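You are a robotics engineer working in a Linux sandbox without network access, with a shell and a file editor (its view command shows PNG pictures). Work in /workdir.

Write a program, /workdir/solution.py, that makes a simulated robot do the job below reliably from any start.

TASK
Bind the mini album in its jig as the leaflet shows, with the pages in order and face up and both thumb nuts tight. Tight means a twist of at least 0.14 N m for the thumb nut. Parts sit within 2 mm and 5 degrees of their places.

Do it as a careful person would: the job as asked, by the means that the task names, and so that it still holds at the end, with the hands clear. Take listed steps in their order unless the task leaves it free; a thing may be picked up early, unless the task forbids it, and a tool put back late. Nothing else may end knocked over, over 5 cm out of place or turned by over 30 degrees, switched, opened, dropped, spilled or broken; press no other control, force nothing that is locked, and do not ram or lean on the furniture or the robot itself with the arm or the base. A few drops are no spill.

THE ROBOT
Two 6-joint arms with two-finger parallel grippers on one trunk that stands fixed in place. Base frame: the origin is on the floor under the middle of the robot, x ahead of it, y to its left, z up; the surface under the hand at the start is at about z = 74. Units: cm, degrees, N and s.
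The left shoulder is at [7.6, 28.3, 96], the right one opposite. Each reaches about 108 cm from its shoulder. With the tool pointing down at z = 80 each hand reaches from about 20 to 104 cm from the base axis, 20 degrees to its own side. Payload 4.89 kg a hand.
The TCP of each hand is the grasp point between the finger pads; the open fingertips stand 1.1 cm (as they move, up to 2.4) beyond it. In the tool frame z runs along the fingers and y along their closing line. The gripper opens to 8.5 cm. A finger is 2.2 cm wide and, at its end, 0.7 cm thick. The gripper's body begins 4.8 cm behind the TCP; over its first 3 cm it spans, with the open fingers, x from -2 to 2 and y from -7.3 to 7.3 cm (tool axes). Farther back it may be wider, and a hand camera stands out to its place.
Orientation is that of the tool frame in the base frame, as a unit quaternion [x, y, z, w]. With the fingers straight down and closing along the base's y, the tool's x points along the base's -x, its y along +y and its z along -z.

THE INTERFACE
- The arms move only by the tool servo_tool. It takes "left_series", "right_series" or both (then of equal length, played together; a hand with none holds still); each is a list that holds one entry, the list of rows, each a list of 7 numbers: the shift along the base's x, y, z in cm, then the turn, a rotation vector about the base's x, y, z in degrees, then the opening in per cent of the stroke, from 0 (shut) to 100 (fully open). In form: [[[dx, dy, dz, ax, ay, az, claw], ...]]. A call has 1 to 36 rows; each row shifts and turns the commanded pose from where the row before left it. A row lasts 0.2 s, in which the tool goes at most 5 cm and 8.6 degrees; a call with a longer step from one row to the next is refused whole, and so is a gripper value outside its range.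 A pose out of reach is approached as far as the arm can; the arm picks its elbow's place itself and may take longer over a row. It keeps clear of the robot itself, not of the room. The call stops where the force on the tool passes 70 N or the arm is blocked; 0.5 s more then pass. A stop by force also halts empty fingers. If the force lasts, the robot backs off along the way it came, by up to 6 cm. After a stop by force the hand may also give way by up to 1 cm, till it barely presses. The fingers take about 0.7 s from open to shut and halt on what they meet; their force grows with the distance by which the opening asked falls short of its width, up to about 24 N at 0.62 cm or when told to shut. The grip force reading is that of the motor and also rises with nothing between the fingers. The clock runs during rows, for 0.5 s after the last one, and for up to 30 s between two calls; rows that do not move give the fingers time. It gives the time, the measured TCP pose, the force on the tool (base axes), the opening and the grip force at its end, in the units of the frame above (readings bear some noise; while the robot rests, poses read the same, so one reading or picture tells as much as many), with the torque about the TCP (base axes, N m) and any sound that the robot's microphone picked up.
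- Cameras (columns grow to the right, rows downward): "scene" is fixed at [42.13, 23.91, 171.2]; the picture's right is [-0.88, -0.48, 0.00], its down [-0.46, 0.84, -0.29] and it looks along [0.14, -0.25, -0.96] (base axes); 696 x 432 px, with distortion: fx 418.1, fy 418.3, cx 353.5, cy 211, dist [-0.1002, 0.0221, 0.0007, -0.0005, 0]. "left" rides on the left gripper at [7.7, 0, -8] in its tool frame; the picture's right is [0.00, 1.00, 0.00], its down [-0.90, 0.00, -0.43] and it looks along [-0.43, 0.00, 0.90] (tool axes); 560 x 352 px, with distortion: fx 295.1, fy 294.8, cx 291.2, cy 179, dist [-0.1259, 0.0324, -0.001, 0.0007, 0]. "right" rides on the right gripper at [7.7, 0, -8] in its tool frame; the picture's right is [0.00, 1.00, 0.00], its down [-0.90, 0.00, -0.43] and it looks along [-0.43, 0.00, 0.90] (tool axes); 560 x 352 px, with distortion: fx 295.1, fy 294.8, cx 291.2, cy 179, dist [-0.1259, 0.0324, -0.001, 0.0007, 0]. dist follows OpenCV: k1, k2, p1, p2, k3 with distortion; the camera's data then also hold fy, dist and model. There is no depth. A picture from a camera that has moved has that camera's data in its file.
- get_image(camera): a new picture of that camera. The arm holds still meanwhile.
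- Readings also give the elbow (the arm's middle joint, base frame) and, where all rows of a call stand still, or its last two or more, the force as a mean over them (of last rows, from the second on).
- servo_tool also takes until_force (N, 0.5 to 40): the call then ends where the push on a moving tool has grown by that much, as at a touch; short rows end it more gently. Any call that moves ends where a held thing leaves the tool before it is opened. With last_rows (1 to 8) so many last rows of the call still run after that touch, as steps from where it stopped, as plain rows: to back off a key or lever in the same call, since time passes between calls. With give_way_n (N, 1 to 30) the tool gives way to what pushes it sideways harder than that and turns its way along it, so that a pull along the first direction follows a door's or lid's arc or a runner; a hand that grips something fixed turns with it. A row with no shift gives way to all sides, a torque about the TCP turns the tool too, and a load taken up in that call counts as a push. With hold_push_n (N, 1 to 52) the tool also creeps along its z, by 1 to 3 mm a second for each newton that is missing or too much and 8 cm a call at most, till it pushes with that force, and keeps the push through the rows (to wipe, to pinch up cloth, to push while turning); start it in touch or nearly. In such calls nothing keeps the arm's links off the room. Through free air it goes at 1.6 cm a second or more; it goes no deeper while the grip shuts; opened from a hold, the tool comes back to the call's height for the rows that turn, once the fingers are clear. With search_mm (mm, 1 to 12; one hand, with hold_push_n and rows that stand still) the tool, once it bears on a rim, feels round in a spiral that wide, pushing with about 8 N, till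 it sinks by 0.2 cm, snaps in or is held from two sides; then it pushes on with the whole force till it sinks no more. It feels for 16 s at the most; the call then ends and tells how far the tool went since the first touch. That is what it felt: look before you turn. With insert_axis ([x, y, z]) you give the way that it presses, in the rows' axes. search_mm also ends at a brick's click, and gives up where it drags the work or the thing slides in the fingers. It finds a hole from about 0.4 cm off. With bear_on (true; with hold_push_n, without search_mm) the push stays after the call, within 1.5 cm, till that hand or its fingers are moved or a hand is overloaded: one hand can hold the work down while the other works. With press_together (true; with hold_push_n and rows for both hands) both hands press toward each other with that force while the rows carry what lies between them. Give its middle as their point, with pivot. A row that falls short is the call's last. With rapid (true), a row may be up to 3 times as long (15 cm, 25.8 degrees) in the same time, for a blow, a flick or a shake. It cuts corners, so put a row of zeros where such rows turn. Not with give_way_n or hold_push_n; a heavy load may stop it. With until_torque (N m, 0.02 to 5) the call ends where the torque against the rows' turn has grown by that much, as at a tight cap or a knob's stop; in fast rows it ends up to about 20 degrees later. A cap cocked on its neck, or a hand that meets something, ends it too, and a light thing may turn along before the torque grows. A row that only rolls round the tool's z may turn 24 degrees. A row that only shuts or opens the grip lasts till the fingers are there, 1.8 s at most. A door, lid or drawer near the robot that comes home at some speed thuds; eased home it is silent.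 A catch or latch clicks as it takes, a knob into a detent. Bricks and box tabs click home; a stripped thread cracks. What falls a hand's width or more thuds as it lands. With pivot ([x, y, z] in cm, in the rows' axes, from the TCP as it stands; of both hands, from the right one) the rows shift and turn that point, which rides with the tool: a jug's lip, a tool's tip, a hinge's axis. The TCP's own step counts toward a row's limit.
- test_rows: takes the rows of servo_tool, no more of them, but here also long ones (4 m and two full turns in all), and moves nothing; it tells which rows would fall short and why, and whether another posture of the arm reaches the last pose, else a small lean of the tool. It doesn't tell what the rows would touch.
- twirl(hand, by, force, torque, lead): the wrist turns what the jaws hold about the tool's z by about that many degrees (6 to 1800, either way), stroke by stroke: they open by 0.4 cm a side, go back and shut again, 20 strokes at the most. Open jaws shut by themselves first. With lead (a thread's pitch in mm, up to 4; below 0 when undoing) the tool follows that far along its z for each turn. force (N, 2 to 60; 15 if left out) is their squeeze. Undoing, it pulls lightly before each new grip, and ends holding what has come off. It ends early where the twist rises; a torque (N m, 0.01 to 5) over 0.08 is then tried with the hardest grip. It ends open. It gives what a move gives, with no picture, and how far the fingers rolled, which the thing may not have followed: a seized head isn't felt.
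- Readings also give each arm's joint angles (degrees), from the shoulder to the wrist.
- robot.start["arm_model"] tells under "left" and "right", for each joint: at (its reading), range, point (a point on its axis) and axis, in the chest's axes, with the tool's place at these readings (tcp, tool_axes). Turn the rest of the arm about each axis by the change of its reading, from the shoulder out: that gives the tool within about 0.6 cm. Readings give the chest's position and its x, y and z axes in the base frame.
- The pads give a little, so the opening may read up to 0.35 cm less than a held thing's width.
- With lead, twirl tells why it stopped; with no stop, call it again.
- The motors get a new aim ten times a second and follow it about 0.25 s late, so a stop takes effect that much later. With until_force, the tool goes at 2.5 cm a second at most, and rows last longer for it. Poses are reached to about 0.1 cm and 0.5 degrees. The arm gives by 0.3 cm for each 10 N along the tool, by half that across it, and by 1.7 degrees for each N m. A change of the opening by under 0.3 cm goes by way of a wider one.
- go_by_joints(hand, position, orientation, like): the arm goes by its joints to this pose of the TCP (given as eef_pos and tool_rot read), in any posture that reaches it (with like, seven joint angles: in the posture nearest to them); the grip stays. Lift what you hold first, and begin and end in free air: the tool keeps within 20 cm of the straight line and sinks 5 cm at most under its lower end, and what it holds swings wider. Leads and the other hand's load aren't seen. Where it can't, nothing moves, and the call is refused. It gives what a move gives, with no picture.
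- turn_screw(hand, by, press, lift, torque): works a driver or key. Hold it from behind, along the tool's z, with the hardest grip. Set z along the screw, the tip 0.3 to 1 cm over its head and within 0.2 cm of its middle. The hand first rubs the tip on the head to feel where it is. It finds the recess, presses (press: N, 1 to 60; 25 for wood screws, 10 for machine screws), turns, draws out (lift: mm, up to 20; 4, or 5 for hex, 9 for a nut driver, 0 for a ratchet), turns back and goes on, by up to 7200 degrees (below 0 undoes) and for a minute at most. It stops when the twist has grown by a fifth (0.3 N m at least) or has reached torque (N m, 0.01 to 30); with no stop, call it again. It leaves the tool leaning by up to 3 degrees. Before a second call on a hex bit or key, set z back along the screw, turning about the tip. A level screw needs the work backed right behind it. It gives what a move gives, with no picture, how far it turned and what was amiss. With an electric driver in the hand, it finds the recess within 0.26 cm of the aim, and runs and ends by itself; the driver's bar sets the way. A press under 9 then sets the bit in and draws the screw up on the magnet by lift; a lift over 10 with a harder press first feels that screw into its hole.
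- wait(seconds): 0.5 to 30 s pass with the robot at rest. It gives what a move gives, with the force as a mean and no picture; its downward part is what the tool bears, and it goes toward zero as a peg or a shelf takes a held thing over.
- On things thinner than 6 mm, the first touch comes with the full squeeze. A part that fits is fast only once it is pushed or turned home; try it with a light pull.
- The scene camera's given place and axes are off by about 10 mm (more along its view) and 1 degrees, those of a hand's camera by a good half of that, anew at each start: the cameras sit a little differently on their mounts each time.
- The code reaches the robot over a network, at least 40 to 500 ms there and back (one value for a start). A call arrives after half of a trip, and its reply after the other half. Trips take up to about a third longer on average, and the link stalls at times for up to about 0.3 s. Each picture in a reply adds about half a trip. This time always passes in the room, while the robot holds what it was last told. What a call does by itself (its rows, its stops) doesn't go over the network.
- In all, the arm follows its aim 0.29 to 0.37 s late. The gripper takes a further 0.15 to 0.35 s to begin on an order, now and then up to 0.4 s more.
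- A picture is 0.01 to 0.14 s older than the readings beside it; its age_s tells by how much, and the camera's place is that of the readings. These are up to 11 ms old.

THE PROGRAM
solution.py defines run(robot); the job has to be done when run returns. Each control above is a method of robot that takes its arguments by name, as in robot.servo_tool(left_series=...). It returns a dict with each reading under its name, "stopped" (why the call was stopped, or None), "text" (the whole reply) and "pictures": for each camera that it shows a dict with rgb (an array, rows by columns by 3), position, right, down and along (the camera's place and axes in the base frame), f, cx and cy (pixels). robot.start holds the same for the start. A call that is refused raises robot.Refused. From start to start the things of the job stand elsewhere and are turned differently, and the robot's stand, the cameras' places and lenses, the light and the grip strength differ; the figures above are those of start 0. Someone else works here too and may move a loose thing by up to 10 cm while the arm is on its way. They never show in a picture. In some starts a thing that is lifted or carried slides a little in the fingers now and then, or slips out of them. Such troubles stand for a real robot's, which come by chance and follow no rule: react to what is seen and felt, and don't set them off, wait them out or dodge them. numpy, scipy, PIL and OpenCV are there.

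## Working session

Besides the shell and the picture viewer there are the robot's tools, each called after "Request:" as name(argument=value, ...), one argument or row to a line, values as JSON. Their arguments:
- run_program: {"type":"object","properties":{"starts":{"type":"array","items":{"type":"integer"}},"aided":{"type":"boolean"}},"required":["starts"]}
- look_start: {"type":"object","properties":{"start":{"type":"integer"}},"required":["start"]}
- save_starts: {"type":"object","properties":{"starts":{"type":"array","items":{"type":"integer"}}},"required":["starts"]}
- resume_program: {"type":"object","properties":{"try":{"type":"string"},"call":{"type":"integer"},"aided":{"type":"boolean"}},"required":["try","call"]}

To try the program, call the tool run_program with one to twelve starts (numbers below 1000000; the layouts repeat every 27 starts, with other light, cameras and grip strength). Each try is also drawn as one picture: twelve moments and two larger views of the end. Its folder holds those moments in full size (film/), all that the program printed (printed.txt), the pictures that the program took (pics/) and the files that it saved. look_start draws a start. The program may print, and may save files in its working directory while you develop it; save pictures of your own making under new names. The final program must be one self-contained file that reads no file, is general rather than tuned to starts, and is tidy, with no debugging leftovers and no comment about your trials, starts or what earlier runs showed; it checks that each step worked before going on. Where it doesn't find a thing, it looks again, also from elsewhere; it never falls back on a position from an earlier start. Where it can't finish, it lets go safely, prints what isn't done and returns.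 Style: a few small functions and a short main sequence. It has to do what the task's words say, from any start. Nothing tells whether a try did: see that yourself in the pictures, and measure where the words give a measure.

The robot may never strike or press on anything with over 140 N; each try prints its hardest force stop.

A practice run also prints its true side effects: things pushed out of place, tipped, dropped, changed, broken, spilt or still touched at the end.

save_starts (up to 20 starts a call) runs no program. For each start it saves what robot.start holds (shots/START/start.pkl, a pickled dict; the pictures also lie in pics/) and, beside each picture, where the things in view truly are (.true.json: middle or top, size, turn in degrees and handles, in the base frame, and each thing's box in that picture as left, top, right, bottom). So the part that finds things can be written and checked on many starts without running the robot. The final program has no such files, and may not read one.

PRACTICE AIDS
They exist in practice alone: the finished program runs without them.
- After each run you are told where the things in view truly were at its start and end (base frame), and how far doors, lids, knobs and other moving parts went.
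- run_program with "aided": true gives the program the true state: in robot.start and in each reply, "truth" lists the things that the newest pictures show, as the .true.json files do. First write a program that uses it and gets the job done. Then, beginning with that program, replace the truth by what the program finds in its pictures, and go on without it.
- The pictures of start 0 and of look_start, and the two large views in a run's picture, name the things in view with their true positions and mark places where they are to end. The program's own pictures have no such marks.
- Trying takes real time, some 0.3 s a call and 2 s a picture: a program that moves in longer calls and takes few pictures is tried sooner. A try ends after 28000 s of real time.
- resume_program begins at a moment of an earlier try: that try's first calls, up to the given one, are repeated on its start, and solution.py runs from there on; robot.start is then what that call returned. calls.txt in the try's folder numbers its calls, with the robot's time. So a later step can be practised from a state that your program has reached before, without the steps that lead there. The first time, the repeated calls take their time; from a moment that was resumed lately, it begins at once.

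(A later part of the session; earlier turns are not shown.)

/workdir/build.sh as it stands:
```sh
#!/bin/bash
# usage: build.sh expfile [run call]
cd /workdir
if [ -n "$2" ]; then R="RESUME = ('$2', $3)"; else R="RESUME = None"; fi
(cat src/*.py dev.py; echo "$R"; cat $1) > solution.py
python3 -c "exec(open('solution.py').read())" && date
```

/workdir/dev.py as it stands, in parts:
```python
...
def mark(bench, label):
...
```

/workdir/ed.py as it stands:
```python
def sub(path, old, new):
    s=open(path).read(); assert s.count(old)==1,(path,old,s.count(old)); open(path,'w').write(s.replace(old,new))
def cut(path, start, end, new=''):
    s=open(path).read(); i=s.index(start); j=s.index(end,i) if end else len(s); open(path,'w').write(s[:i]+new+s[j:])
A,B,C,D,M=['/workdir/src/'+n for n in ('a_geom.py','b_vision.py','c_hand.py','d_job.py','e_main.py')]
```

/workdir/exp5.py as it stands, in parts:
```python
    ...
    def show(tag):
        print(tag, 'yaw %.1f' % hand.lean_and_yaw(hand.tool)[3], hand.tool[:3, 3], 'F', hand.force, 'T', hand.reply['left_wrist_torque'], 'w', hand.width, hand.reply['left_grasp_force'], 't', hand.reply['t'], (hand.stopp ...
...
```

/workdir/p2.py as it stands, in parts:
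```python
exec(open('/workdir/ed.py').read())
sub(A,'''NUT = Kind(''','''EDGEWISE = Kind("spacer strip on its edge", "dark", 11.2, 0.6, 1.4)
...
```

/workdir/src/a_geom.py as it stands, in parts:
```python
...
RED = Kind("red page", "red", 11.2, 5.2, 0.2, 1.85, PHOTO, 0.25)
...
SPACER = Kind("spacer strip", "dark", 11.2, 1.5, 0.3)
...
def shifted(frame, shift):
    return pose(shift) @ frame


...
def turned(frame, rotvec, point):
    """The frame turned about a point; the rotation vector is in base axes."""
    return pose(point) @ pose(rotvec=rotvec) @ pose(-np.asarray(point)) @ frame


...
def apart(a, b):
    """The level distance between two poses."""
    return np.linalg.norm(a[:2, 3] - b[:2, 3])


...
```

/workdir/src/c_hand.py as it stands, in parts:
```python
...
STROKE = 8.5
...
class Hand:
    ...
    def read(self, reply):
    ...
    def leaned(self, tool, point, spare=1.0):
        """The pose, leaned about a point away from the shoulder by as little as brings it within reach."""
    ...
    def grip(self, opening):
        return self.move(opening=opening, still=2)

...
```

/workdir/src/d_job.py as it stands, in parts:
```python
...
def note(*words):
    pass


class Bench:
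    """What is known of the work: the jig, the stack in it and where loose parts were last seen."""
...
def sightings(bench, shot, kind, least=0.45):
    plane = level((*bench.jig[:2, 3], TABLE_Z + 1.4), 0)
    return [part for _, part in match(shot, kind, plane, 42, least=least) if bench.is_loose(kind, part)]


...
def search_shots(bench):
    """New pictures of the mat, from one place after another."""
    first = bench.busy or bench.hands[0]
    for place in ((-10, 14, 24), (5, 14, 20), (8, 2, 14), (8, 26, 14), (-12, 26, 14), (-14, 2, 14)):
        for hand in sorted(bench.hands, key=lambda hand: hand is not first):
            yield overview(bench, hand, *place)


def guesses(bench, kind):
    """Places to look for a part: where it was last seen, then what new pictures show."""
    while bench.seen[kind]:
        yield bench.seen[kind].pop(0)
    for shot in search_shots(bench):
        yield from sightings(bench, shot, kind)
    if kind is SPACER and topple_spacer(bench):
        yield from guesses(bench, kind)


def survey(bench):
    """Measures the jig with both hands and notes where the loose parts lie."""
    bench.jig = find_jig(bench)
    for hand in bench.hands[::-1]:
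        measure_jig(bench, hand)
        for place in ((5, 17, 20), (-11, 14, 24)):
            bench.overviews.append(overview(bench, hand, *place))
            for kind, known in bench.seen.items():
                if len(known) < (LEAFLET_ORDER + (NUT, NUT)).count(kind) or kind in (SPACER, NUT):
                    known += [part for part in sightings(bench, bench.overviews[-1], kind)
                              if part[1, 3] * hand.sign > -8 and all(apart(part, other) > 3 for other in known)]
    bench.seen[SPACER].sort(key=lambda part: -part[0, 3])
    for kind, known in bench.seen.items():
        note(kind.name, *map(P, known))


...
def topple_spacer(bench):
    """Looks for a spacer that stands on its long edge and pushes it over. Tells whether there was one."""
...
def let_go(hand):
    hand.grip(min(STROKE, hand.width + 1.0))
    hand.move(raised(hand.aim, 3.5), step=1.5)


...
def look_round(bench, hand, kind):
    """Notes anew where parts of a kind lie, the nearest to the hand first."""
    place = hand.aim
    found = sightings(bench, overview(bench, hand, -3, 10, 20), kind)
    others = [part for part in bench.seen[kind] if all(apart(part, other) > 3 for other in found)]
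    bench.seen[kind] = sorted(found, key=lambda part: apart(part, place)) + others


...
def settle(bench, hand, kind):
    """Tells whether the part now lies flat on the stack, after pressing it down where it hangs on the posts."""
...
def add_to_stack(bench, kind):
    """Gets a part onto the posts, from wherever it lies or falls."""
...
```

```bash
cd /workdir; python3 - <<'E'
exec(open('/workdir/ed.py').read())
cut(D,'def guesses(','def survey(','''def guesses(bench, kind):
    """Places to look for a part: where it was last seen, then what new pictures show."""
    for _ in range(4):
        while bench.seen[kind]:
            yield bench.seen[kind].pop(0)
        for shot in search_shots(bench):
            yield from sightings(bench, shot, kind)
        if not (kind is SPACER and topple_spacer(bench)):
            return


''')
E
cat > exp11.py <<'E'
class Dropped(Exception): pass
def main(robot):
    global carry
    rng = np.random.default_rng(int(abs(robot.start['right_eef_pos'][0] * 100 + robot.start['right_force'][0] * 1000)))
    plain = carry; left = [0]
    def dropping(hand, kind, goal):
        if left[0] == 0: return plain(hand, kind, goal)
        left[0] -= 1
        u = max(0.0, rng.uniform(-0.25, 1))
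        off = np.array([rng.uniform(1, 9) if kind is SPACER else rng.uniform(-9, 4), 11 * hand.sign, 0]) * u
        goal = shifted(goal, off + (*rng.uniform(-0.25, 0.25, 2), 0))
        goal = hand.leaned(turned(goal, (0, 0, u * rng.uniform(-15, 15)), goal[:3, 3]), goal[:3, 3])
        plain(hand, kind, goal)
        old = hand.opening
        hand.grip(min(STROKE, hand.width + 1.5)); hand.grip(old)
        mark(bench, 'dropped')
        note('x DROP', kind.name, '%.0f %.0f %.0f' % tuple(hand.tool[:3, 3] - bench.jig[:3, 3]))
        raise Dropped(hand)
    carry = dropping
    bench = Bench(robot); survey(bench)
    for kind, n in ((RED, 2), (SPACER, 5)):
        left[0] = n
        while True:
            try:
                add_to_stack(bench, kind); break
            except Dropped as d:
                hand = d.args[0]; let_go(hand)
                if settle(bench, hand, kind): bench.stack.append(kind); break
                bench.seen[SPACER] = bench.seen[SPACER] if kind is not SPACER else []
                look_round(bench, hand, kind)
                if kind is SPACER:
                    bench.seen[kind] = [p for p in bench.seen[kind] if apart(p, bench.jig) < 16]
                    bench.is_loose = lambda k, p, f=Bench.is_loose: f(bench, k, p) and (k is not SPACER or apart(p, bench.jig) < 18 or not any(apart(p, q) < 2 for q in others))
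            except Trouble as t:
                print('FAILED', t, left[0]); return
        others = list(bench.seen[SPACER])
    print('ok', left[0])
E
./build.sh exp11.py
```

```text
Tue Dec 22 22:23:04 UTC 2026
```

Request:
run_program(
  starts=[0,2,7,10,13,15,16,17,19,23,25,26],
)

```text
start 0: the program ran to its end; ended at 227 s after 132 calls; force stops 0; side effects: none; picture: runs/031_start0/film.png
truly, at the start (base frame, cm): album page middle [54.5, -22.5, 75.4], turned -83.0 degrees; spacer strip middle [75.6, 15.8, 75.3], turned -106.0 degrees; album page middle [68.6, 17.9, 75.4], turned -106.0 degrees; spacer strip middle [71.9, -20.2, 75.3], turned -83.0 degrees; album page middle [52.5, 22.7, 75.4], turned -106.0 degrees; spacer strip middle [77.1, -19.5, 75.3], turned -83.0 degrees; album page middle [60.6, 20.3, 75.3], turned -106.0 degrees; album cover middle [63.4, -21.3, 75.3], turned -83.0 degrees; thumb nut middle [84.6, 25.1, 74.7], turned 131.0 degrees; thumb nut middle [79.4, -4.0, 74.7], turned -101.0 degrees; ribbed rest middle [65.4, -21.0, 74.6], turned -83.0 degrees; album back board middle [66.1, -2.0, 76.8], turned -90.0 degrees; ribbed rest middle [63.3, 19.5, 74.6], turned -106.0 degrees
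truly, at the end (base frame, cm): album page middle [66.2, -2.1, 75.7], turned -90.0 degrees; spacer strip middle [75.6, 15.8, 75.3], turned -106.0 degrees; album page middle [68.6, 17.9, 75.4], turned -106.0 degrees; spacer strip middle [71.9, -20.2, 75.3], turned -83.0 degrees; album page middle [52.5, 22.7, 75.4], turned -106.0 degrees; spacer strip middle [68.0, -2.0, 75.9], turned -90.0 degrees; album page middle [60.6, 20.3, 75.3], turned -106.0 degrees; album cover middle [63.4, -21.3, 75.3], turned -83.0 degrees; thumb nut middle [84.6, 25.1, 74.7], turned 131.0 degrees; thumb nut middle [79.4, -4.0, 74.7], turned -101.0 degrees; album back board middle [66.1, -2.0, 76.8], turned -90.0 degrees; ribbed rest middle [65.4, -21.0, 74.6], turned -83.0 degrees; ribbed rest middle [63.3, 19.5, 74.6], turned -106.0 degrees; leaflet middle [100.6, -2.1, 87.1], turned -90.0 degrees
ok 4

start 2: the program ran to its end; ended at 412 s after 207 calls; force stops 0; side effects: none; picture: runs/031_start2/film.png
truly, at the start (base frame, cm): album page middle [66.5, -27.0, 75.4], turned -96.0 degrees; spacer strip middle [86.9, 22.4, 75.3], turned -97.0 degrees; album page middle [79.7, 23.3, 75.4], turned -97.0 degrees; spacer strip middle [83.9, -28.9, 75.3], turned -96.0 degrees; album page middle [63.0, 25.5, 75.4], turned -97.0 degrees; spacer strip middle [89.1, -29.5, 75.3], turned -96.0 degrees; album page middle [71.3, 24.4, 75.3], turned -97.0 degrees; album cover middle [75.4, -28.0, 75.3], turned -96.0 degrees; thumb nut middle [82.8, 12.6, 74.7], turned -169.0 degrees; thumb nut middle [87.0, 4.5, 74.7], turned 103.0 degrees; ribbed rest middle [74.2, 24.0, 74.6], turned -97.0 degrees; ribbed rest middle [77.4, -28.2, 74.6], turned -96.0 degrees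; album back board middle [76.1, -2.0, 76.8], turned -90.0 degrees
truly, at the end (base frame, cm): album page middle [76.1, -1.8, 76.0], turned -90.0 degrees; spacer strip middle [86.9, 22.4, 75.3], turned -97.0 degrees; album page middle [79.7, 23.3, 75.4], turned -97.0 degrees; spacer strip middle [83.9, -28.9, 75.3], turned -96.0 degrees; album page middle [63.0, 25.5, 75.4], turned -97.0 degrees; spacer strip middle [79.2, -7.6, 75.9], turned -82.0 degrees; album page middle [71.3, 24.4, 75.3], turned -97.0 degrees; album cover middle [75.4, -28.0, 75.3], turned -96.0 degrees; thumb nut middle [82.8, 12.6, 74.7], turned -169.0 degrees; thumb nut middle [87.0, 4.5, 74.7], turned 103.0 degrees; album back board middle [76.1, -1.8, 77.1], turned -90.0 degrees; ribbed rest middle [77.4, -28.2, 74.6], turned -96.0 degrees; ribbed rest middle [74.2, 24.0, 74.6], turned -97.0 degrees; leaflet middle [109.0, 7.1, 87.1], turned -92.0 degrees
Traceback (most recent call last):
  File "solution.py", line 1520, in run
    try: main(Counted(robot))
         ~~~~^^^^^^^^^^^^^^^^
  File "solution.py", line 1549, in main
    add_to_stack(bench, kind); break
    ~~~~~~~~~~~~^^^^^^^^^^^^^
  File "solution.py", line 1511, in g
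    mark(bench, '%s %s t=%.0f cpu=%.0f' % (label, getattr(a[0], 'name', a[0]), max(h.reply.get('t', 0) for h in bench.hands), _time.process_time()))
    ~~~~^^^^^^^^^^^^^^^^^^^^^^^^^^^^^^^^^^^^^^^^^^^^^^^^^^^^^^^^^^^^^^^^^^^^^^^^^^^^^^^^^^^^^^^^^^^^^^^^^^^^^^^^^^^^^^^^^^^^^^^^^^^^^^^^^^^^^^^^^^^^
  File "solution.py", line 1492, in mark
    SNAPS[CALLS[0]] = _pk.dumps(d)
                      ~~~~~~~~~^^^
AttributeError: Can't get local object 'main.<locals>.<lambda>'

start 7: the program ran to its end; ended at 153 s after 95 calls; force stops 0; side effects: none; picture: runs/031_start7/film.png
truly, at the start (base frame, cm): album page middle [66.5, -18.6, 75.4], turned -84.0 degrees; spacer strip middle [90.6, 33.3, 75.3], turned -87.0 degrees; album page middle [83.3, 32.9, 75.4], turned -87.0 degrees; spacer strip middle [83.9, -16.9, 75.3], turned -84.0 degrees; album page middle [66.5, 32.2, 75.4], turned -87.0 degrees; spacer strip middle [89.2, -16.4, 75.3], turned -84.0 degrees; album page middle [74.9, 32.6, 75.3], turned -87.0 degrees; album cover middle [75.5, -17.8, 75.3], turned -84.0 degrees; thumb nut middle [94.5, 0.7, 74.7], turned -48.0 degrees; thumb nut middle [92.6, 19.4, 74.7], turned -42.0 degrees; ribbed rest middle [77.8, 32.7, 74.6], turned -87.0 degrees; ribbed rest middle [77.5, -17.6, 74.6], turned -84.0 degrees; album back board middle [76.1, 8.0, 76.8], turned -90.0 degrees
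truly, at the end (base frame, cm): album page middle [76.2, 8.0, 75.7], turned -90.0 degrees; spacer strip middle [80.8, 8.1, 75.3], turned -88.0 degrees; album page middle [83.3, 32.9, 75.4], turned -87.0 degrees; spacer strip middle [83.9, -16.9, 75.3], turned -84.0 degrees; album page middle [66.5, 32.2, 75.4], turned -87.0 degrees; spacer strip middle [89.2, -16.4, 75.3], turned -84.0 degrees; album page middle [74.9, 32.6, 75.3], turned -87.0 degrees; album cover middle [75.5, -17.8, 75.3], turned -84.0 degrees; thumb nut middle [94.5, 0.7, 74.7], turned -48.0 degrees; thumb nut middle [92.6, 19.4, 74.7], turned -42.0 degrees; album back board middle [76.1, 8.0, 76.8], turned -90.0 degrees; ribbed rest middle [77.8, 32.7, 74.6], turned -87.0 degrees; clock tower middle [66.7, -59.0, 76.0], turned -90.0 degrees; house roof middle [78.7, -55.5, 77.9], turned -90.0 degrees; ribbed rest middle [77.5, -17.6, 74.6], turned -84.0 degrees; tower spire middle [65.2, -67.5, 76.5], turned -90.0 degrees
Traceback (most recent call last):
  File "solution.py", line 1520, in run
    try: main(Counted(robot))
         ~~~~^^^^^^^^^^^^^^^^
  File "solution.py", line 1549, in main
    add_to_stack(bench, kind); break
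    ~~~~~~~~~~~~^^^^^^^^^^^^^
  File "solution.py", line 1511, in g
    mark(bench, '%s %s t=%.0f cpu=%.0f' % (label, getattr(a[0], 'name', a[0]), max(h.reply.get('t', 0) for h in bench.hands), _time.process_time()))
    ~~~~^^^^^^^^^^^^^^^^^^^^^^^^^^^^^^^^^^^^^^^^^^^^^^^^^^^^^^^^^^^^^^^^^^^^^^^^^^^^^^^^^^^^^^^^^^^^^^^^^^^^^^^^^^^^^^^^^^^^^^^^^^^^^^^^^^^^^^^^^^^^
  File "solution.py", line 1492, in mark
    SNAPS[CALLS[0]] = _pk.dumps(d)
                      ~~~~~~~~~^^^
AttributeError: Can't get local object 'main.<locals>.<lambda>'

start 10: the program ran to its end; ended at 147 s after 79 calls; force stops 0; side effects: none; picture: runs/031_start10/film.png
truly, at the start (base frame, cm): album page middle [72.9, -26.2, 75.4], turned -75.0 degrees; spacer strip middle [94.0, 20.2, 75.3], turned -104.0 degrees; album page middle [86.9, 22.0, 75.4], turned -104.0 degrees; spacer strip middle [89.8, -21.8, 75.3], turned -75.0 degrees; album page middle [70.7, 26.2, 75.4], turned -104.0 degrees; spacer strip middle [95.0, -20.4, 75.3], turned -75.0 degrees; album page middle [78.8, 24.1, 75.3], turned -104.0 degrees; album cover middle [81.6, -23.9, 75.3], turned -75.0 degrees; thumb nut middle [92.9, 7.4, 74.7], turned -83.0 degrees; thumb nut middle [62.5, -0.6, 74.7], turned -16.0 degrees; album back board middle [76.1, 3.0, 76.8], turned -90.0 degrees; ribbed rest middle [83.5, -23.4, 74.6], turned -75.0 degrees; ribbed rest middle [81.6, 23.4, 74.6], turned -104.0 degrees
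truly, at the end (base frame, cm): album page middle [76.2, 3.0, 75.7], turned -90.0 degrees; spacer strip middle [94.0, 20.2, 75.3], turned -104.0 degrees; album page middle [86.9, 22.0, 75.4], turned -104.0 degrees; spacer strip middle [89.8, -21.8, 75.3], turned -75.0 degrees; album page middle [70.7, 26.2, 75.4], turned -104.0 degrees; spacer strip middle [79.2, -2.6, 75.9], turned -106.0 degrees; album page middle [78.8, 24.1, 75.3], turned -104.0 degrees; album cover middle [81.6, -23.9, 75.3], turned -75.0 degrees; thumb nut middle [92.9, 7.4, 74.7], turned -83.0 degrees; thumb nut middle [62.5, -0.6, 74.7], turned -16.0 degrees; album back board middle [76.1, 3.0, 76.8], turned -90.0 degrees; ribbed rest middle [83.5, -23.4, 74.6], turned -75.0 degrees; ribbed rest middle [81.6, 23.4, 74.6], turned -104.0 degrees
Traceback (most recent call last):
  File "solution.py", line 1520, in run
    try: main(Counted(robot))
         ~~~~^^^^^^^^^^^^^^^^
  File "solution.py", line 1549, in main
    add_to_stack(bench, kind); break
    ~~~~~~~~~~~~^^^^^^^^^^^^^
  File "solution.py", line 1511, in g
    mark(bench, '%s %s t=%.0f cpu=%.0f' % (label, getattr(a[0], 'name', a[0]), max(h.reply.get('t', 0) for h in bench.hands), _time.process_time()))
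    ~~~~^^^^^^^^^^^^^^^^^^^^^^^^^^^^^^^^^^^^^^^^^^^^^^^^^^^^^^^^^^^^^^^^^^^^^^^^^^^^^^^^^^^^^^^^^^^^^^^^^^^^^^^^^^^^^^^^^^^^^^^^^^^^^^^^^^^^^^^^^^^^
  File "solution.py", line 1492, in mark
    SNAPS[CALLS[0]] = _pk.dumps(d)
                      ~~~~~~~~~^^^
AttributeError: Can't get local object 'main.<locals>.<lambda>'

start 13: the program ran to its end; ended at 202 s after 129 calls; force stops 0; side effects: none; picture: runs/031_start13/film.png
truly, at the start (base frame, cm): album page middle [66.1, -18.7, 75.4], turned -112.0 degrees; spacer strip middle [88.0, 28.2, 75.3], turned -66.0 degrees; album page middle [81.3, 25.2, 75.4], turned -66.0 degrees; spacer strip middle [82.3, -25.1, 75.3], turned -112.0 degrees; album page middle [65.9, 18.5, 75.4], turned -66.0 degrees; spacer strip middle [87.3, -27.1, 75.3], turned -112.0 degrees; album page middle [73.6, 21.9, 75.3], turned -66.0 degrees; album cover middle [74.4, -22.0, 75.3], turned -112.0 degrees; thumb nut middle [87.7, -0.8, 74.7], turned -33.0 degrees; thumb nut middle [90.9, 6.2, 74.7], turned 141.0 degrees; ribbed rest middle [76.3, 23.0, 74.6], turned -66.0 degrees; ribbed rest middle [76.3, -22.7, 74.6], turned -112.0 degrees; album back board middle [76.1, -2.0, 76.8], turned -90.0 degrees
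truly, at the end (base frame, cm): album page middle [76.2, -1.9, 75.7], turned -90.0 degrees; spacer strip middle [79.2, 3.7, 75.9], turned -93.0 degrees; album page middle [81.3, 25.2, 75.4], turned -66.0 degrees; spacer strip middle [82.3, -25.1, 75.3], turned -112.0 degrees; album page middle [65.9, 18.5, 75.4], turned -66.0 degrees; spacer strip middle [87.3, -27.1, 75.3], turned -112.0 degrees; album page middle [73.6, 21.9, 75.3], turned -66.0 degrees; album cover middle [74.5, -22.0, 75.3], turned -112.0 degrees; thumb nut middle [87.7, -0.8, 74.7], turned -33.0 degrees; thumb nut middle [90.9, 6.2, 74.7], turned 141.0 degrees; album back board middle [76.1, -2.0, 76.8], turned -90.0 degrees; ribbed rest middle [76.3, 23.0, 74.6], turned -66.0 degrees; ribbed rest middle [76.3, -22.7, 74.6], turned -112.0 degrees; clock tower middle [66.7, -69.0, 76.0], turned -90.0 degrees; house roof middle [78.7, -65.5, 77.9], turned -90.0 degrees; leaflet middle [111.4, -10.4, 87.1], turned -89.0 degrees
Traceback (most recent call last):
  File "solution.py", line 1520, in run
    try: main(Counted(robot))
         ~~~~^^^^^^^^^^^^^^^^
  File "solution.py", line 1549, in main
    add_to_stack(bench, kind); break
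    ~~~~~~~~~~~~^^^^^^^^^^^^^
  File "solution.py", line 1511, in g
    mark(bench, '%s %s t=%.0f cpu=%.0f' % (label, getattr(a[0], 'name', a[0]), max(h.reply.get('t', 0) for h in bench.hands), _time.process_time()))
    ~~~~^^^^^^^^^^^^^^^^^^^^^^^^^^^^^^^^^^^^^^^^^^^^^^^^^^^^^^^^^^^^^^^^^^^^^^^^^^^^^^^^^^^^^^^^^^^^^^^^^^^^^^^^^^^^^^^^^^^^^^^^^^^^^^^^^^^^^^^^^^^^
  File "solution.py", line 1492, in mark
    SNAPS[CALLS[0]] = _pk.dumps(d)
                      ~~~~~~~~~^^^
AttributeError: Can't get local object 'main.<locals>.<lambda>'

start 15: the program ran to its end; ended at 206 s after 114 calls; force stops 0; side effects: none; picture: runs/031_start15/film.png
truly, at the start (base frame, cm): album page middle [74.2, -33.6, 75.4], turned -64.0 degrees; spacer strip middle [103.2, 24.6, 75.3], turned -94.0 degrees; album page middle [95.9, 25.1, 75.4], turned -94.0 degrees; spacer strip middle [90.0, -26.1, 75.3], turned -64.0 degrees; album page middle [79.1, 26.4, 75.4], turned -94.0 degrees; spacer strip middle [94.7, -23.8, 75.3], turned -64.0 degrees; album page middle [87.5, 25.8, 75.3], turned -94.0 degrees; album cover middle [82.3, -29.7, 75.3], turned -64.0 degrees; thumb nut middle [79.8, 10.8, 74.7], turned -28.0 degrees; thumb nut middle [68.2, -2.4, 74.7], turned 89.0 degrees; ribbed rest middle [84.1, -28.9, 74.6], turned -64.0 degrees; ribbed rest middle [90.4, 25.5, 74.6], turned -94.0 degrees
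truly, at the end (base frame, cm): album page middle [86.2, -2.0, 75.7], turned -90.0 degrees; spacer strip middle [92.8, 4.2, 74.1], turned -93.0 degrees; album page middle [95.9, 25.1, 75.4], turned -94.0 degrees; spacer strip middle [90.0, -26.1, 75.3], turned -64.0 degrees; album page middle [79.1, 26.4, 75.4], turned -94.0 degrees; spacer strip middle [94.7, -23.8, 75.3], turned -64.0 degrees; album page middle [87.5, 25.8, 75.3], turned -94.0 degrees; album cover middle [82.3, -29.7, 75.3], turned -64.0 degrees; thumb nut middle [79.8, 10.8, 74.7], turned -28.0 degrees; thumb nut middle [68.2, -2.4, 74.7], turned 89.0 degrees; album back board middle [86.1, -2.0, 76.8], turned -90.0 degrees; ribbed rest middle [90.4, 25.5, 74.6], turned -94.0 degrees; ribbed rest middle [84.1, -28.9, 74.6], turned -64.0 degrees; leaflet middle [120.9, -7.2, 87.1], turned -89.0 degrees
Traceback (most recent call last):
  File "solution.py", line 1520, in run
    try: main(Counted(robot))
         ~~~~^^^^^^^^^^^^^^^^
  File "solution.py", line 1549, in main
    add_to_stack(bench, kind); break
    ~~~~~~~~~~~~^^^^^^^^^^^^^
  File "solution.py", line 1511, in g
    mark(bench, '%s %s t=%.0f cpu=%.0f' % (label, getattr(a[0], 'name', a[0]), max(h.reply.get('t', 0) for h in bench.hands), _time.process_time()))
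    ~~~~^^^^^^^^^^^^^^^^^^^^^^^^^^^^^^^^^^^^^^^^^^^^^^^^^^^^^^^^^^^^^^^^^^^^^^^^^^^^^^^^^^^^^^^^^^^^^^^^^^^^^^^^^^^^^^^^^^^^^^^^^^^^^^^^^^^^^^^^^^^^
  File "solution.py", line 1492, in mark
    SNAPS[CALLS[0]] = _pk.dumps(d)
                      ~~~~~~~~~^^^
AttributeError: Can't get local object 'main.<locals>.<lambda>'

start 16: the program ran to its end; ended at 261 s after 131 calls; force stops 0; side effects: none; picture: runs/031_start16/film.png
truly, at the start (base frame, cm): album page middle [72.8, -21.7, 75.4], turned -109.0 degrees; spacer strip middle [103.8, 28.5, 75.3], turned -82.0 degrees; album page middle [96.5, 27.4, 75.4], turned -82.0 degrees; spacer strip middle [89.3, -27.5, 75.3], turned -109.0 degrees; album page middle [79.9, 25.0, 75.4], turned -82.0 degrees; spacer strip middle [94.3, -29.3, 75.3], turned -109.0 degrees; album page middle [88.2, 26.2, 75.3], turned -82.0 degrees; album cover middle [81.3, -24.7, 75.3], turned -109.0 degrees; thumb nut middle [73.4, -5.7, 74.7], turned 146.0 degrees; thumb nut middle [95.7, 6.0, 74.7], turned 44.0 degrees; ribbed rest middle [83.2, -25.3, 74.6], turned -109.0 degrees
truly, at the end (base frame, cm): album page middle [86.2, 3.1, 75.7], turned -90.0 degrees; spacer strip middle [90.3, 3.1, 75.6], turned -86.0 degrees; album page middle [96.5, 27.4, 75.4], turned -82.0 degrees; spacer strip middle [89.3, -27.5, 75.3], turned -109.0 degrees; album page middle [79.9, 25.0, 75.4], turned -82.0 degrees; spacer strip middle [94.3, -29.3, 75.3], turned -109.0 degrees; album page middle [88.2, 26.2, 75.3], turned -82.0 degrees; album cover middle [81.3, -24.7, 75.3], turned -109.0 degrees; thumb nut middle [73.4, -5.7, 74.7], turned 146.0 degrees; thumb nut middle [95.7, 6.0, 74.7], turned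 44.0 degrees; album back board middle [86.1, 3.0, 76.8], turned -90.0 degrees; ribbed rest middle [91.1, 26.6, 74.6], turned -82.0 degrees; leaflet middle [118.6, 0.9, 87.1], turned -91.0 degrees; ribbed rest middle [83.2, -25.3, 74.6], turned -109.0 degrees; clock tower middle [76.7, -64.0, 76.0], turned -90.0 degrees
Traceback (most recent call last):
  File "solution.py", line 1520, in run
    try: main(Counted(robot))
         ~~~~^^^^^^^^^^^^^^^^
  File "solution.py", line 1549, in main
    add_to_stack(bench, kind); break
    ~~~~~~~~~~~~^^^^^^^^^^^^^
  File "solution.py", line 1511, in g
    mark(bench, '%s %s t=%.0f cpu=%.0f' % (label, getattr(a[0], 'name', a[0]), max(h.reply.get('t', 0) for h in bench.hands), _time.process_time()))
    ~~~~^^^^^^^^^^^^^^^^^^^^^^^^^^^^^^^^^^^^^^^^^^^^^^^^^^^^^^^^^^^^^^^^^^^^^^^^^^^^^^^^^^^^^^^^^^^^^^^^^^^^^^^^^^^^^^^^^^^^^^^^^^^^^^^^^^^^^^^^^^^^
  File "solution.py", line 1492, in mark
    SNAPS[CALLS[0]] = _pk.dumps(d)
                      ~~~~~~~~~^^^
AttributeError: Can't get local object 'main.<locals>.<lambda>'

start 17: the program ran to its end; ended at 407 s after 211 calls; force stops 0; side effects: none; picture: runs/031_start17/film.png
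truly, at the start (base frame, cm): album page middle [70.3, -21.6, 75.4], turned -114.0 degrees; spacer strip middle [87.3, 29.2, 75.3], turned -76.0 degrees; album page middle [80.3, 27.4, 75.4], turned -76.0 degrees; spacer strip middle [86.3, -28.7, 75.3], turned -114.0 degrees; album page middle [64.0, 23.2, 75.4], turned -76.0 degrees; spacer strip middle [91.1, -30.9, 75.3], turned -114.0 degrees; album page middle [72.1, 25.3, 75.3], turned -76.0 degrees; album cover middle [78.5, -25.3, 75.3], turned -114.0 degrees; thumb nut middle [90.1, 1.0, 74.7], turned 47.0 degrees; thumb nut middle [58.0, -20.0, 74.7], turned -45.0 degrees; ribbed rest middle [74.9, 26.0, 74.6], turned -76.0 degrees; album back board middle [76.1, -2.0, 76.8], turned -90.0 degrees
truly, at the end (base frame, cm): album page middle [76.1, -2.0, 75.7], turned -90.0 degrees; spacer strip middle [87.3, 29.2, 75.3], turned -76.0 degrees; album page middle [80.3, 27.4, 75.4], turned -76.0 degrees; spacer strip middle [86.3, -28.7, 75.3], turned -114.0 degrees; album page middle [64.0, 23.2, 75.4], turned -76.0 degrees; spacer strip middle [80.5, -5.5, 75.5], turned -79.0 degrees; album page middle [72.1, 25.3, 75.3], turned -76.0 degrees; album cover middle [78.5, -25.3, 75.3], turned -114.0 degrees; thumb nut middle [90.1, 1.0, 74.7], turned 47.0 degrees; thumb nut middle [58.0, -20.0, 74.7], turned -45.0 degrees; album back board middle [76.1, -2.0, 76.8], turned -90.0 degrees; ribbed rest middle [80.3, -26.1, 74.6], turned -114.0 degrees; ribbed rest middle [74.9, 26.0, 74.6], turned -76.0 degrees; leaflet middle [109.0, -4.0, 87.1], turned -90.0 degrees
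Traceback (most recent call last):
  File "solution.py", line 1520, in run
    try: main(Counted(robot))
         ~~~~^^^^^^^^^^^^^^^^
  File "solution.py", line 1549, in main
    add_to_stack(bench, kind); break
    ~~~~~~~~~~~~^^^^^^^^^^^^^
  File "solution.py", line 1511, in g
    mark(bench, '%s %s t=%.0f cpu=%.0f' % (label, getattr(a[0], 'name', a[0]), max(h.reply.get('t', 0) for h in bench.hands), _time.process_time()))
    ~~~~^^^^^^^^^^^^^^^^^^^^^^^^^^^^^^^^^^^^^^^^^^^^^^^^^^^^^^^^^^^^^^^^^^^^^^^^^^^^^^^^^^^^^^^^^^^^^^^^^^^^^^^^^^^^^^^^^^^^^^^^^^^^^^^^^^^^^^^^^^^^
  File "solution.py", line 1492, in mark
    SNAPS[CALLS[0]] = _pk.dumps(d)
                      ~~~~~~~~~^^^
AttributeError: Can't get local object 'main.<locals>.<lambda>'

start 19: the program ran to its end; ended at 272 s after 145 calls; force stops 0; side effects: none; picture: runs/031_start19/film.png
truly, at the start (base frame, cm): album page middle [70.4, -30.7, 75.4], turned -78.0 degrees; spacer strip middle [93.3, 19.7, 75.3], turned -110.0 degrees; album page middle [86.4, 22.1, 75.4], turned -110.0 degrees; spacer strip middle [87.5, -27.1, 75.3], turned -78.0 degrees; album page middle [70.6, 27.9, 75.4], turned -110.0 degrees; spacer strip middle [92.7, -26.0, 75.3], turned -78.0 degrees; album page middle [78.5, 25.0, 75.3], turned -110.0 degrees; album cover middle [79.2, -28.8, 75.3], turned -78.0 degrees; thumb nut middle [82.1, -14.8, 74.7], turned -51.0 degrees; thumb nut middle [68.4, -13.9, 74.7], turned 69.0 degrees; ribbed rest middle [81.1, -28.4, 74.6], turned -78.0 degrees; ribbed rest middle [81.2, 24.0, 74.6], turned -110.0 degrees; album back board middle [81.1, -2.0, 76.8], turned -90.0 degrees
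truly, at the end (base frame, cm): album page middle [81.2, -2.1, 75.7], turned -90.0 degrees; spacer strip middle [85.4, -2.2, 75.6], turned -90.0 degrees; album page middle [86.4, 22.1, 75.4], turned -110.0 degrees; spacer strip middle [87.5, -27.1, 75.3], turned -78.0 degrees; album page middle [70.6, 27.9, 75.4], turned -110.0 degrees; spacer strip middle [92.7, -26.0, 75.3], turned -78.0 degrees; album page middle [78.5, 25.0, 75.3], turned -110.0 degrees; album cover middle [79.2, -28.8, 75.3], turned -78.0 degrees; thumb nut middle [82.1, -14.8, 74.7], turned -51.0 degrees; thumb nut middle [68.4, -13.9, 74.7], turned 69.0 degrees; album back board middle [81.1, -2.1, 76.8], turned -90.0 degrees; ribbed rest middle [81.2, 24.0, 74.6], turned -110.0 degrees; ribbed rest middle [81.1, -28.4, 74.6], turned -78.0 degrees; leaflet middle [115.3, -7.5, 87.1], turned -83.0 degrees; clock tower middle [71.7, -69.0, 76.0], turned -90.0 degrees
Traceback (most recent call last):
  File "solution.py", line 1520, in run
    try: main(Counted(robot))
         ~~~~^^^^^^^^^^^^^^^^
  File "solution.py", line 1549, in main
    add_to_stack(bench, kind); break
    ~~~~~~~~~~~~^^^^^^^^^^^^^
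  File "solution.py", line 1511, in g
    mark(bench, '%s %s t=%.0f cpu=%.0f' % (label, getattr(a[0], 'name', a[0]), max(h.reply.get('t', 0) for h in bench.hands), _time.process_time()))
    ~~~~^^^^^^^^^^^^^^^^^^^^^^^^^^^^^^^^^^^^^^^^^^^^^^^^^^^^^^^^^^^^^^^^^^^^^^^^^^^^^^^^^^^^^^^^^^^^^^^^^^^^^^^^^^^^^^^^^^^^^^^^^^^^^^^^^^^^^^^^^^^^
  File "solution.py", line 1492, in mark
    SNAPS[CALLS[0]] = _pk.dumps(d)
                      ~~~~~~~~~^^^
AttributeError: Can't get local object 'main.<locals>.<lambda>'

start 23: the program ran to its end; ended at 315 s after 174 calls; force stops 0; side effects: none; picture: runs/031_start23/film.png
truly, at the start (base frame, cm): album page middle [79.5, -19.9, 75.4], turned -90.0 degrees; spacer strip middle [100.0, 30.1, 75.3], turned -107.0 degrees; album page middle [93.0, 32.2, 75.4], turned -107.0 degrees; spacer strip middle [97.0, -20.0, 75.3], turned -90.0 degrees; album page middle [76.9, 37.1, 75.4], turned -107.0 degrees; spacer strip middle [102.3, -20.0, 75.3], turned -90.0 degrees; album page middle [85.0, 34.7, 75.3], turned -107.0 degrees; album cover middle [88.5, -19.9, 75.3], turned -90.0 degrees; thumb nut middle [69.7, 9.8, 74.7], turned 46.0 degrees; thumb nut middle [78.5, -7.0, 74.7], turned 79.0 degrees; ribbed rest middle [87.7, 33.8, 74.6], turned -107.0 degrees
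truly, at the end (base frame, cm): album page middle [86.2, 8.0, 75.7], turned -90.0 degrees; spacer strip middle [100.0, 30.1, 75.3], turned -107.0 degrees; album page middle [93.0, 32.2, 75.4], turned -107.0 degrees; spacer strip middle [97.0, -20.0, 75.3], turned -90.0 degrees; album page middle [76.9, 37.1, 75.4], turned -107.0 degrees; spacer strip middle [94.7, -1.6, 74.1], turned -88.0 degrees; album page middle [85.0, 34.7, 75.3], turned -107.0 degrees; album cover middle [88.5, -19.9, 75.3], turned -90.0 degrees; thumb nut middle [69.7, 9.8, 74.7], turned 46.0 degrees; thumb nut middle [78.5, -7.0, 74.7], turned 79.0 degrees; album back board middle [86.1, 8.0, 76.8], turned -90.0 degrees; ribbed rest middle [90.5, -19.9, 74.6], turned -90.0 degrees; leaflet middle [120.3, 8.1, 87.1], turned -94.0 degrees; ribbed rest middle [87.7, 33.8, 74.6], turned -107.0 degrees
Traceback (most recent call last):
  File "solution.py", line 1520, in run
    try: main(Counted(robot))
         ~~~~^^^^^^^^^^^^^^^^
  File "solution.py", line 1549, in main
    add_to_stack(bench, kind); break
    ~~~~~~~~~~~~^^^^^^^^^^^^^
  File "solution.py", line 1511, in g
    mark(bench, '%s %s t=%.0f cpu=%.0f' % (label, getattr(a[0], 'name', a[0]), max(h.reply.get('t', 0) for h in bench.hands), _time.process_time()))
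    ~~~~^^^^^^^^^^^^^^^^^^^^^^^^^^^^^^^^^^^^^^^^^^^^^^^^^^^^^^^^^^^^^^^^^^^^^^^^^^^^^^^^^^^^^^^^^^^^^^^^^^^^^^^^^^^^^^^^^^^^^^^^^^^^^^^^^^^^^^^^^^^^
  File "solution.py", line 1492, in mark
    SNAPS[CALLS[0]] = _pk.dumps(d)
                      ~~~~~~~~~^^^
AttributeError: Can't get local object 'main.<locals>.<lambda>'

start 25: the program ran to its end; ended at 248 s after 131 calls; force stops 0; side effects: none; picture: runs/031_start25/film.png
truly, at the start (base frame, cm): album page middle [54.0, -26.3, 75.4], turned -100.0 degrees; spacer strip middle [82.6, 25.5, 75.3], turned -88.0 degrees; album page middle [75.3, 25.2, 75.4], turned -88.0 degrees; spacer strip middle [71.3, -29.4, 75.3], turned -100.0 degrees; album page middle [58.5, 24.4, 75.4], turned -88.0 degrees; spacer strip middle [76.5, -30.3, 75.3], turned -100.0 degrees; album page middle [66.9, 24.8, 75.3], turned -88.0 degrees; album cover middle [62.9, -27.9, 75.3], turned -100.0 degrees; thumb nut middle [76.6, -9.1, 74.7], turned -120.0 degrees; thumb nut middle [58.2, 8.1, 74.7], turned -6.0 degrees; ribbed rest middle [64.9, -28.3, 74.6], turned -100.0 degrees; ribbed rest middle [69.8, 24.9, 74.6], turned -88.0 degrees; album back board middle [66.1, -2.0, 76.8], turned -90.0 degrees; leaflet middle [98.7, -4.9, 87.1], turned -89.0 degrees
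truly, at the end (base frame, cm): album page middle [66.2, -2.0, 75.7], turned -90.0 degrees; spacer strip middle [70.6, -1.9, 75.6], turned -90.0 degrees; album page middle [75.3, 25.2, 75.4], turned -88.0 degrees; spacer strip middle [71.3, -29.4, 75.3], turned -100.0 degrees; album page middle [58.5, 24.4, 75.4], turned -88.0 degrees; spacer strip middle [76.5, -30.3, 75.3], turned -100.0 degrees; album page middle [66.9, 24.8, 75.3], turned -88.0 degrees; album cover middle [62.9, -27.9, 75.3], turned -100.0 degrees; thumb nut middle [76.6, -9.1, 74.7], turned -120.0 degrees; thumb nut middle [58.2, 8.1, 74.7], turned -6.0 degrees; album back board middle [66.1, -2.0, 76.8], turned -90.0 degrees; ribbed rest middle [64.9, -28.3, 74.6], turned -100.0 degrees; ribbed rest middle [69.8, 24.9, 74.6], turned -88.0 degrees; house roof middle [68.7, -65.5, 77.9], turned -90.0 degrees; leaflet middle [98.7, -4.9, 87.1], turned -89.0 degrees; clock tower middle [56.7, -69.0, 76.0], turned -90.0 degrees
Traceback (most recent call last):
  File "solution.py", line 1520, in run
    try: main(Counted(robot))
         ~~~~^^^^^^^^^^^^^^^^
  File "solution.py", line 1549, in main
    add_to_stack(bench, kind); break
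    ~~~~~~~~~~~~^^^^^^^^^^^^^
  File "solution.py", line 1511, in g
    mark(bench, '%s %s t=%.0f cpu=%.0f' % (label, getattr(a[0], 'name', a[0]), max(h.reply.get('t', 0) for h in bench.hands), _time.process_time()))
    ~~~~^^^^^^^^^^^^^^^^^^^^^^^^^^^^^^^^^^^^^^^^^^^^^^^^^^^^^^^^^^^^^^^^^^^^^^^^^^^^^^^^^^^^^^^^^^^^^^^^^^^^^^^^^^^^^^^^^^^^^^^^^^^^^^^^^^^^^^^^^^^^
  File "solution.py", line 1492, in mark
    SNAPS[CALLS[0]] = _pk.dumps(d)
                      ~~~~~~~~~^^^
AttributeError: Can't get local object 'main.<locals>.<lambda>'

start 26: the program ran to its end; ended at 257 s after 148 calls; force stops 0; side effects: none; picture: runs/031_start26/film.png
truly, at the start (base frame, cm): album page middle [80.1, -22.9, 75.4], turned -91.0 degrees; spacer strip middle [97.7, 24.9, 75.3], turned -101.0 degrees; album page middle [90.5, 26.3, 75.4], turned -101.0 degrees; spacer strip middle [97.6, -23.1, 75.3], turned -91.0 degrees; album page middle [74.0, 29.4, 75.4], turned -101.0 degrees; spacer strip middle [102.9, -23.2, 75.3], turned -91.0 degrees; album page middle [82.3, 27.8, 75.3], turned -101.0 degrees; album cover middle [89.1, -23.0, 75.3], turned -91.0 degrees; thumb nut middle [76.3, -5.3, 74.7], turned -129.0 degrees; thumb nut middle [71.2, -0.6, 74.7], turned -32.0 degrees; ribbed rest middle [85.1, 27.3, 74.6], turned -101.0 degrees; album back board middle [86.1, 3.0, 76.8], turned -90.0 degrees
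truly, at the end (base frame, cm): album page middle [86.1, 3.0, 75.7], turned -90.0 degrees; spacer strip middle [97.7, 24.9, 75.3], turned -101.0 degrees; album page middle [90.5, 26.3, 75.4], turned -101.0 degrees; spacer strip middle [97.6, -23.1, 75.3], turned -91.0 degrees; album page middle [74.0, 29.4, 75.4], turned -101.0 degrees; spacer strip middle [90.5, -2.5, 75.6], turned -91.0 degrees; album page middle [82.3, 27.8, 75.3], turned -101.0 degrees; album cover middle [89.1, -23.0, 75.3], turned -91.0 degrees; thumb nut middle [76.3, -5.3, 74.7], turned -129.0 degrees; thumb nut middle [71.2, -0.6, 74.7], turned -32.0 degrees; album back board middle [86.1, 3.0, 76.8], turned -90.0 degrees; ribbed rest middle [91.1, -23.1, 74.6], turned -91.0 degrees; leaflet middle [120.9, -2.8, 87.1], turned -93.0 degrees; ribbed rest middle [85.1, 27.3, 74.6], turned -101.0 degrees
Traceback (most recent call last):
  File "solution.py", line 1520, in run
    try: main(Counted(robot))
         ~~~~^^^^^^^^^^^^^^^^
  File "solution.py", line 1549, in main
    add_to_stack(bench, kind); break
    ~~~~~~~~~~~~^^^^^^^^^^^^^
  File "solution.py", line 1511, in g
    mark(bench, '%s %s t=%.0f cpu=%.0f' % (label, getattr(a[0], 'name', a[0]), max(h.reply.get('t', 0) for h in bench.hands), _time.process_time()))
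    ~~~~^^^^^^^^^^^^^^^^^^^^^^^^^^^^^^^^^^^^^^^^^^^^^^^^^^^^^^^^^^^^^^^^^^^^^^^^^^^^^^^^^^^^^^^^^^^^^^^^^^^^^^^^^^^^^^^^^^^^^^^^^^^^^^^^^^^^^^^^^^^^
  File "solution.py", line 1492, in mark
    SNAPS[CALLS[0]] = _pk.dumps(d)
                      ~~~~~~~~~^^^
AttributeError: Can't get local object 'main.<locals>.<lambda>'
```

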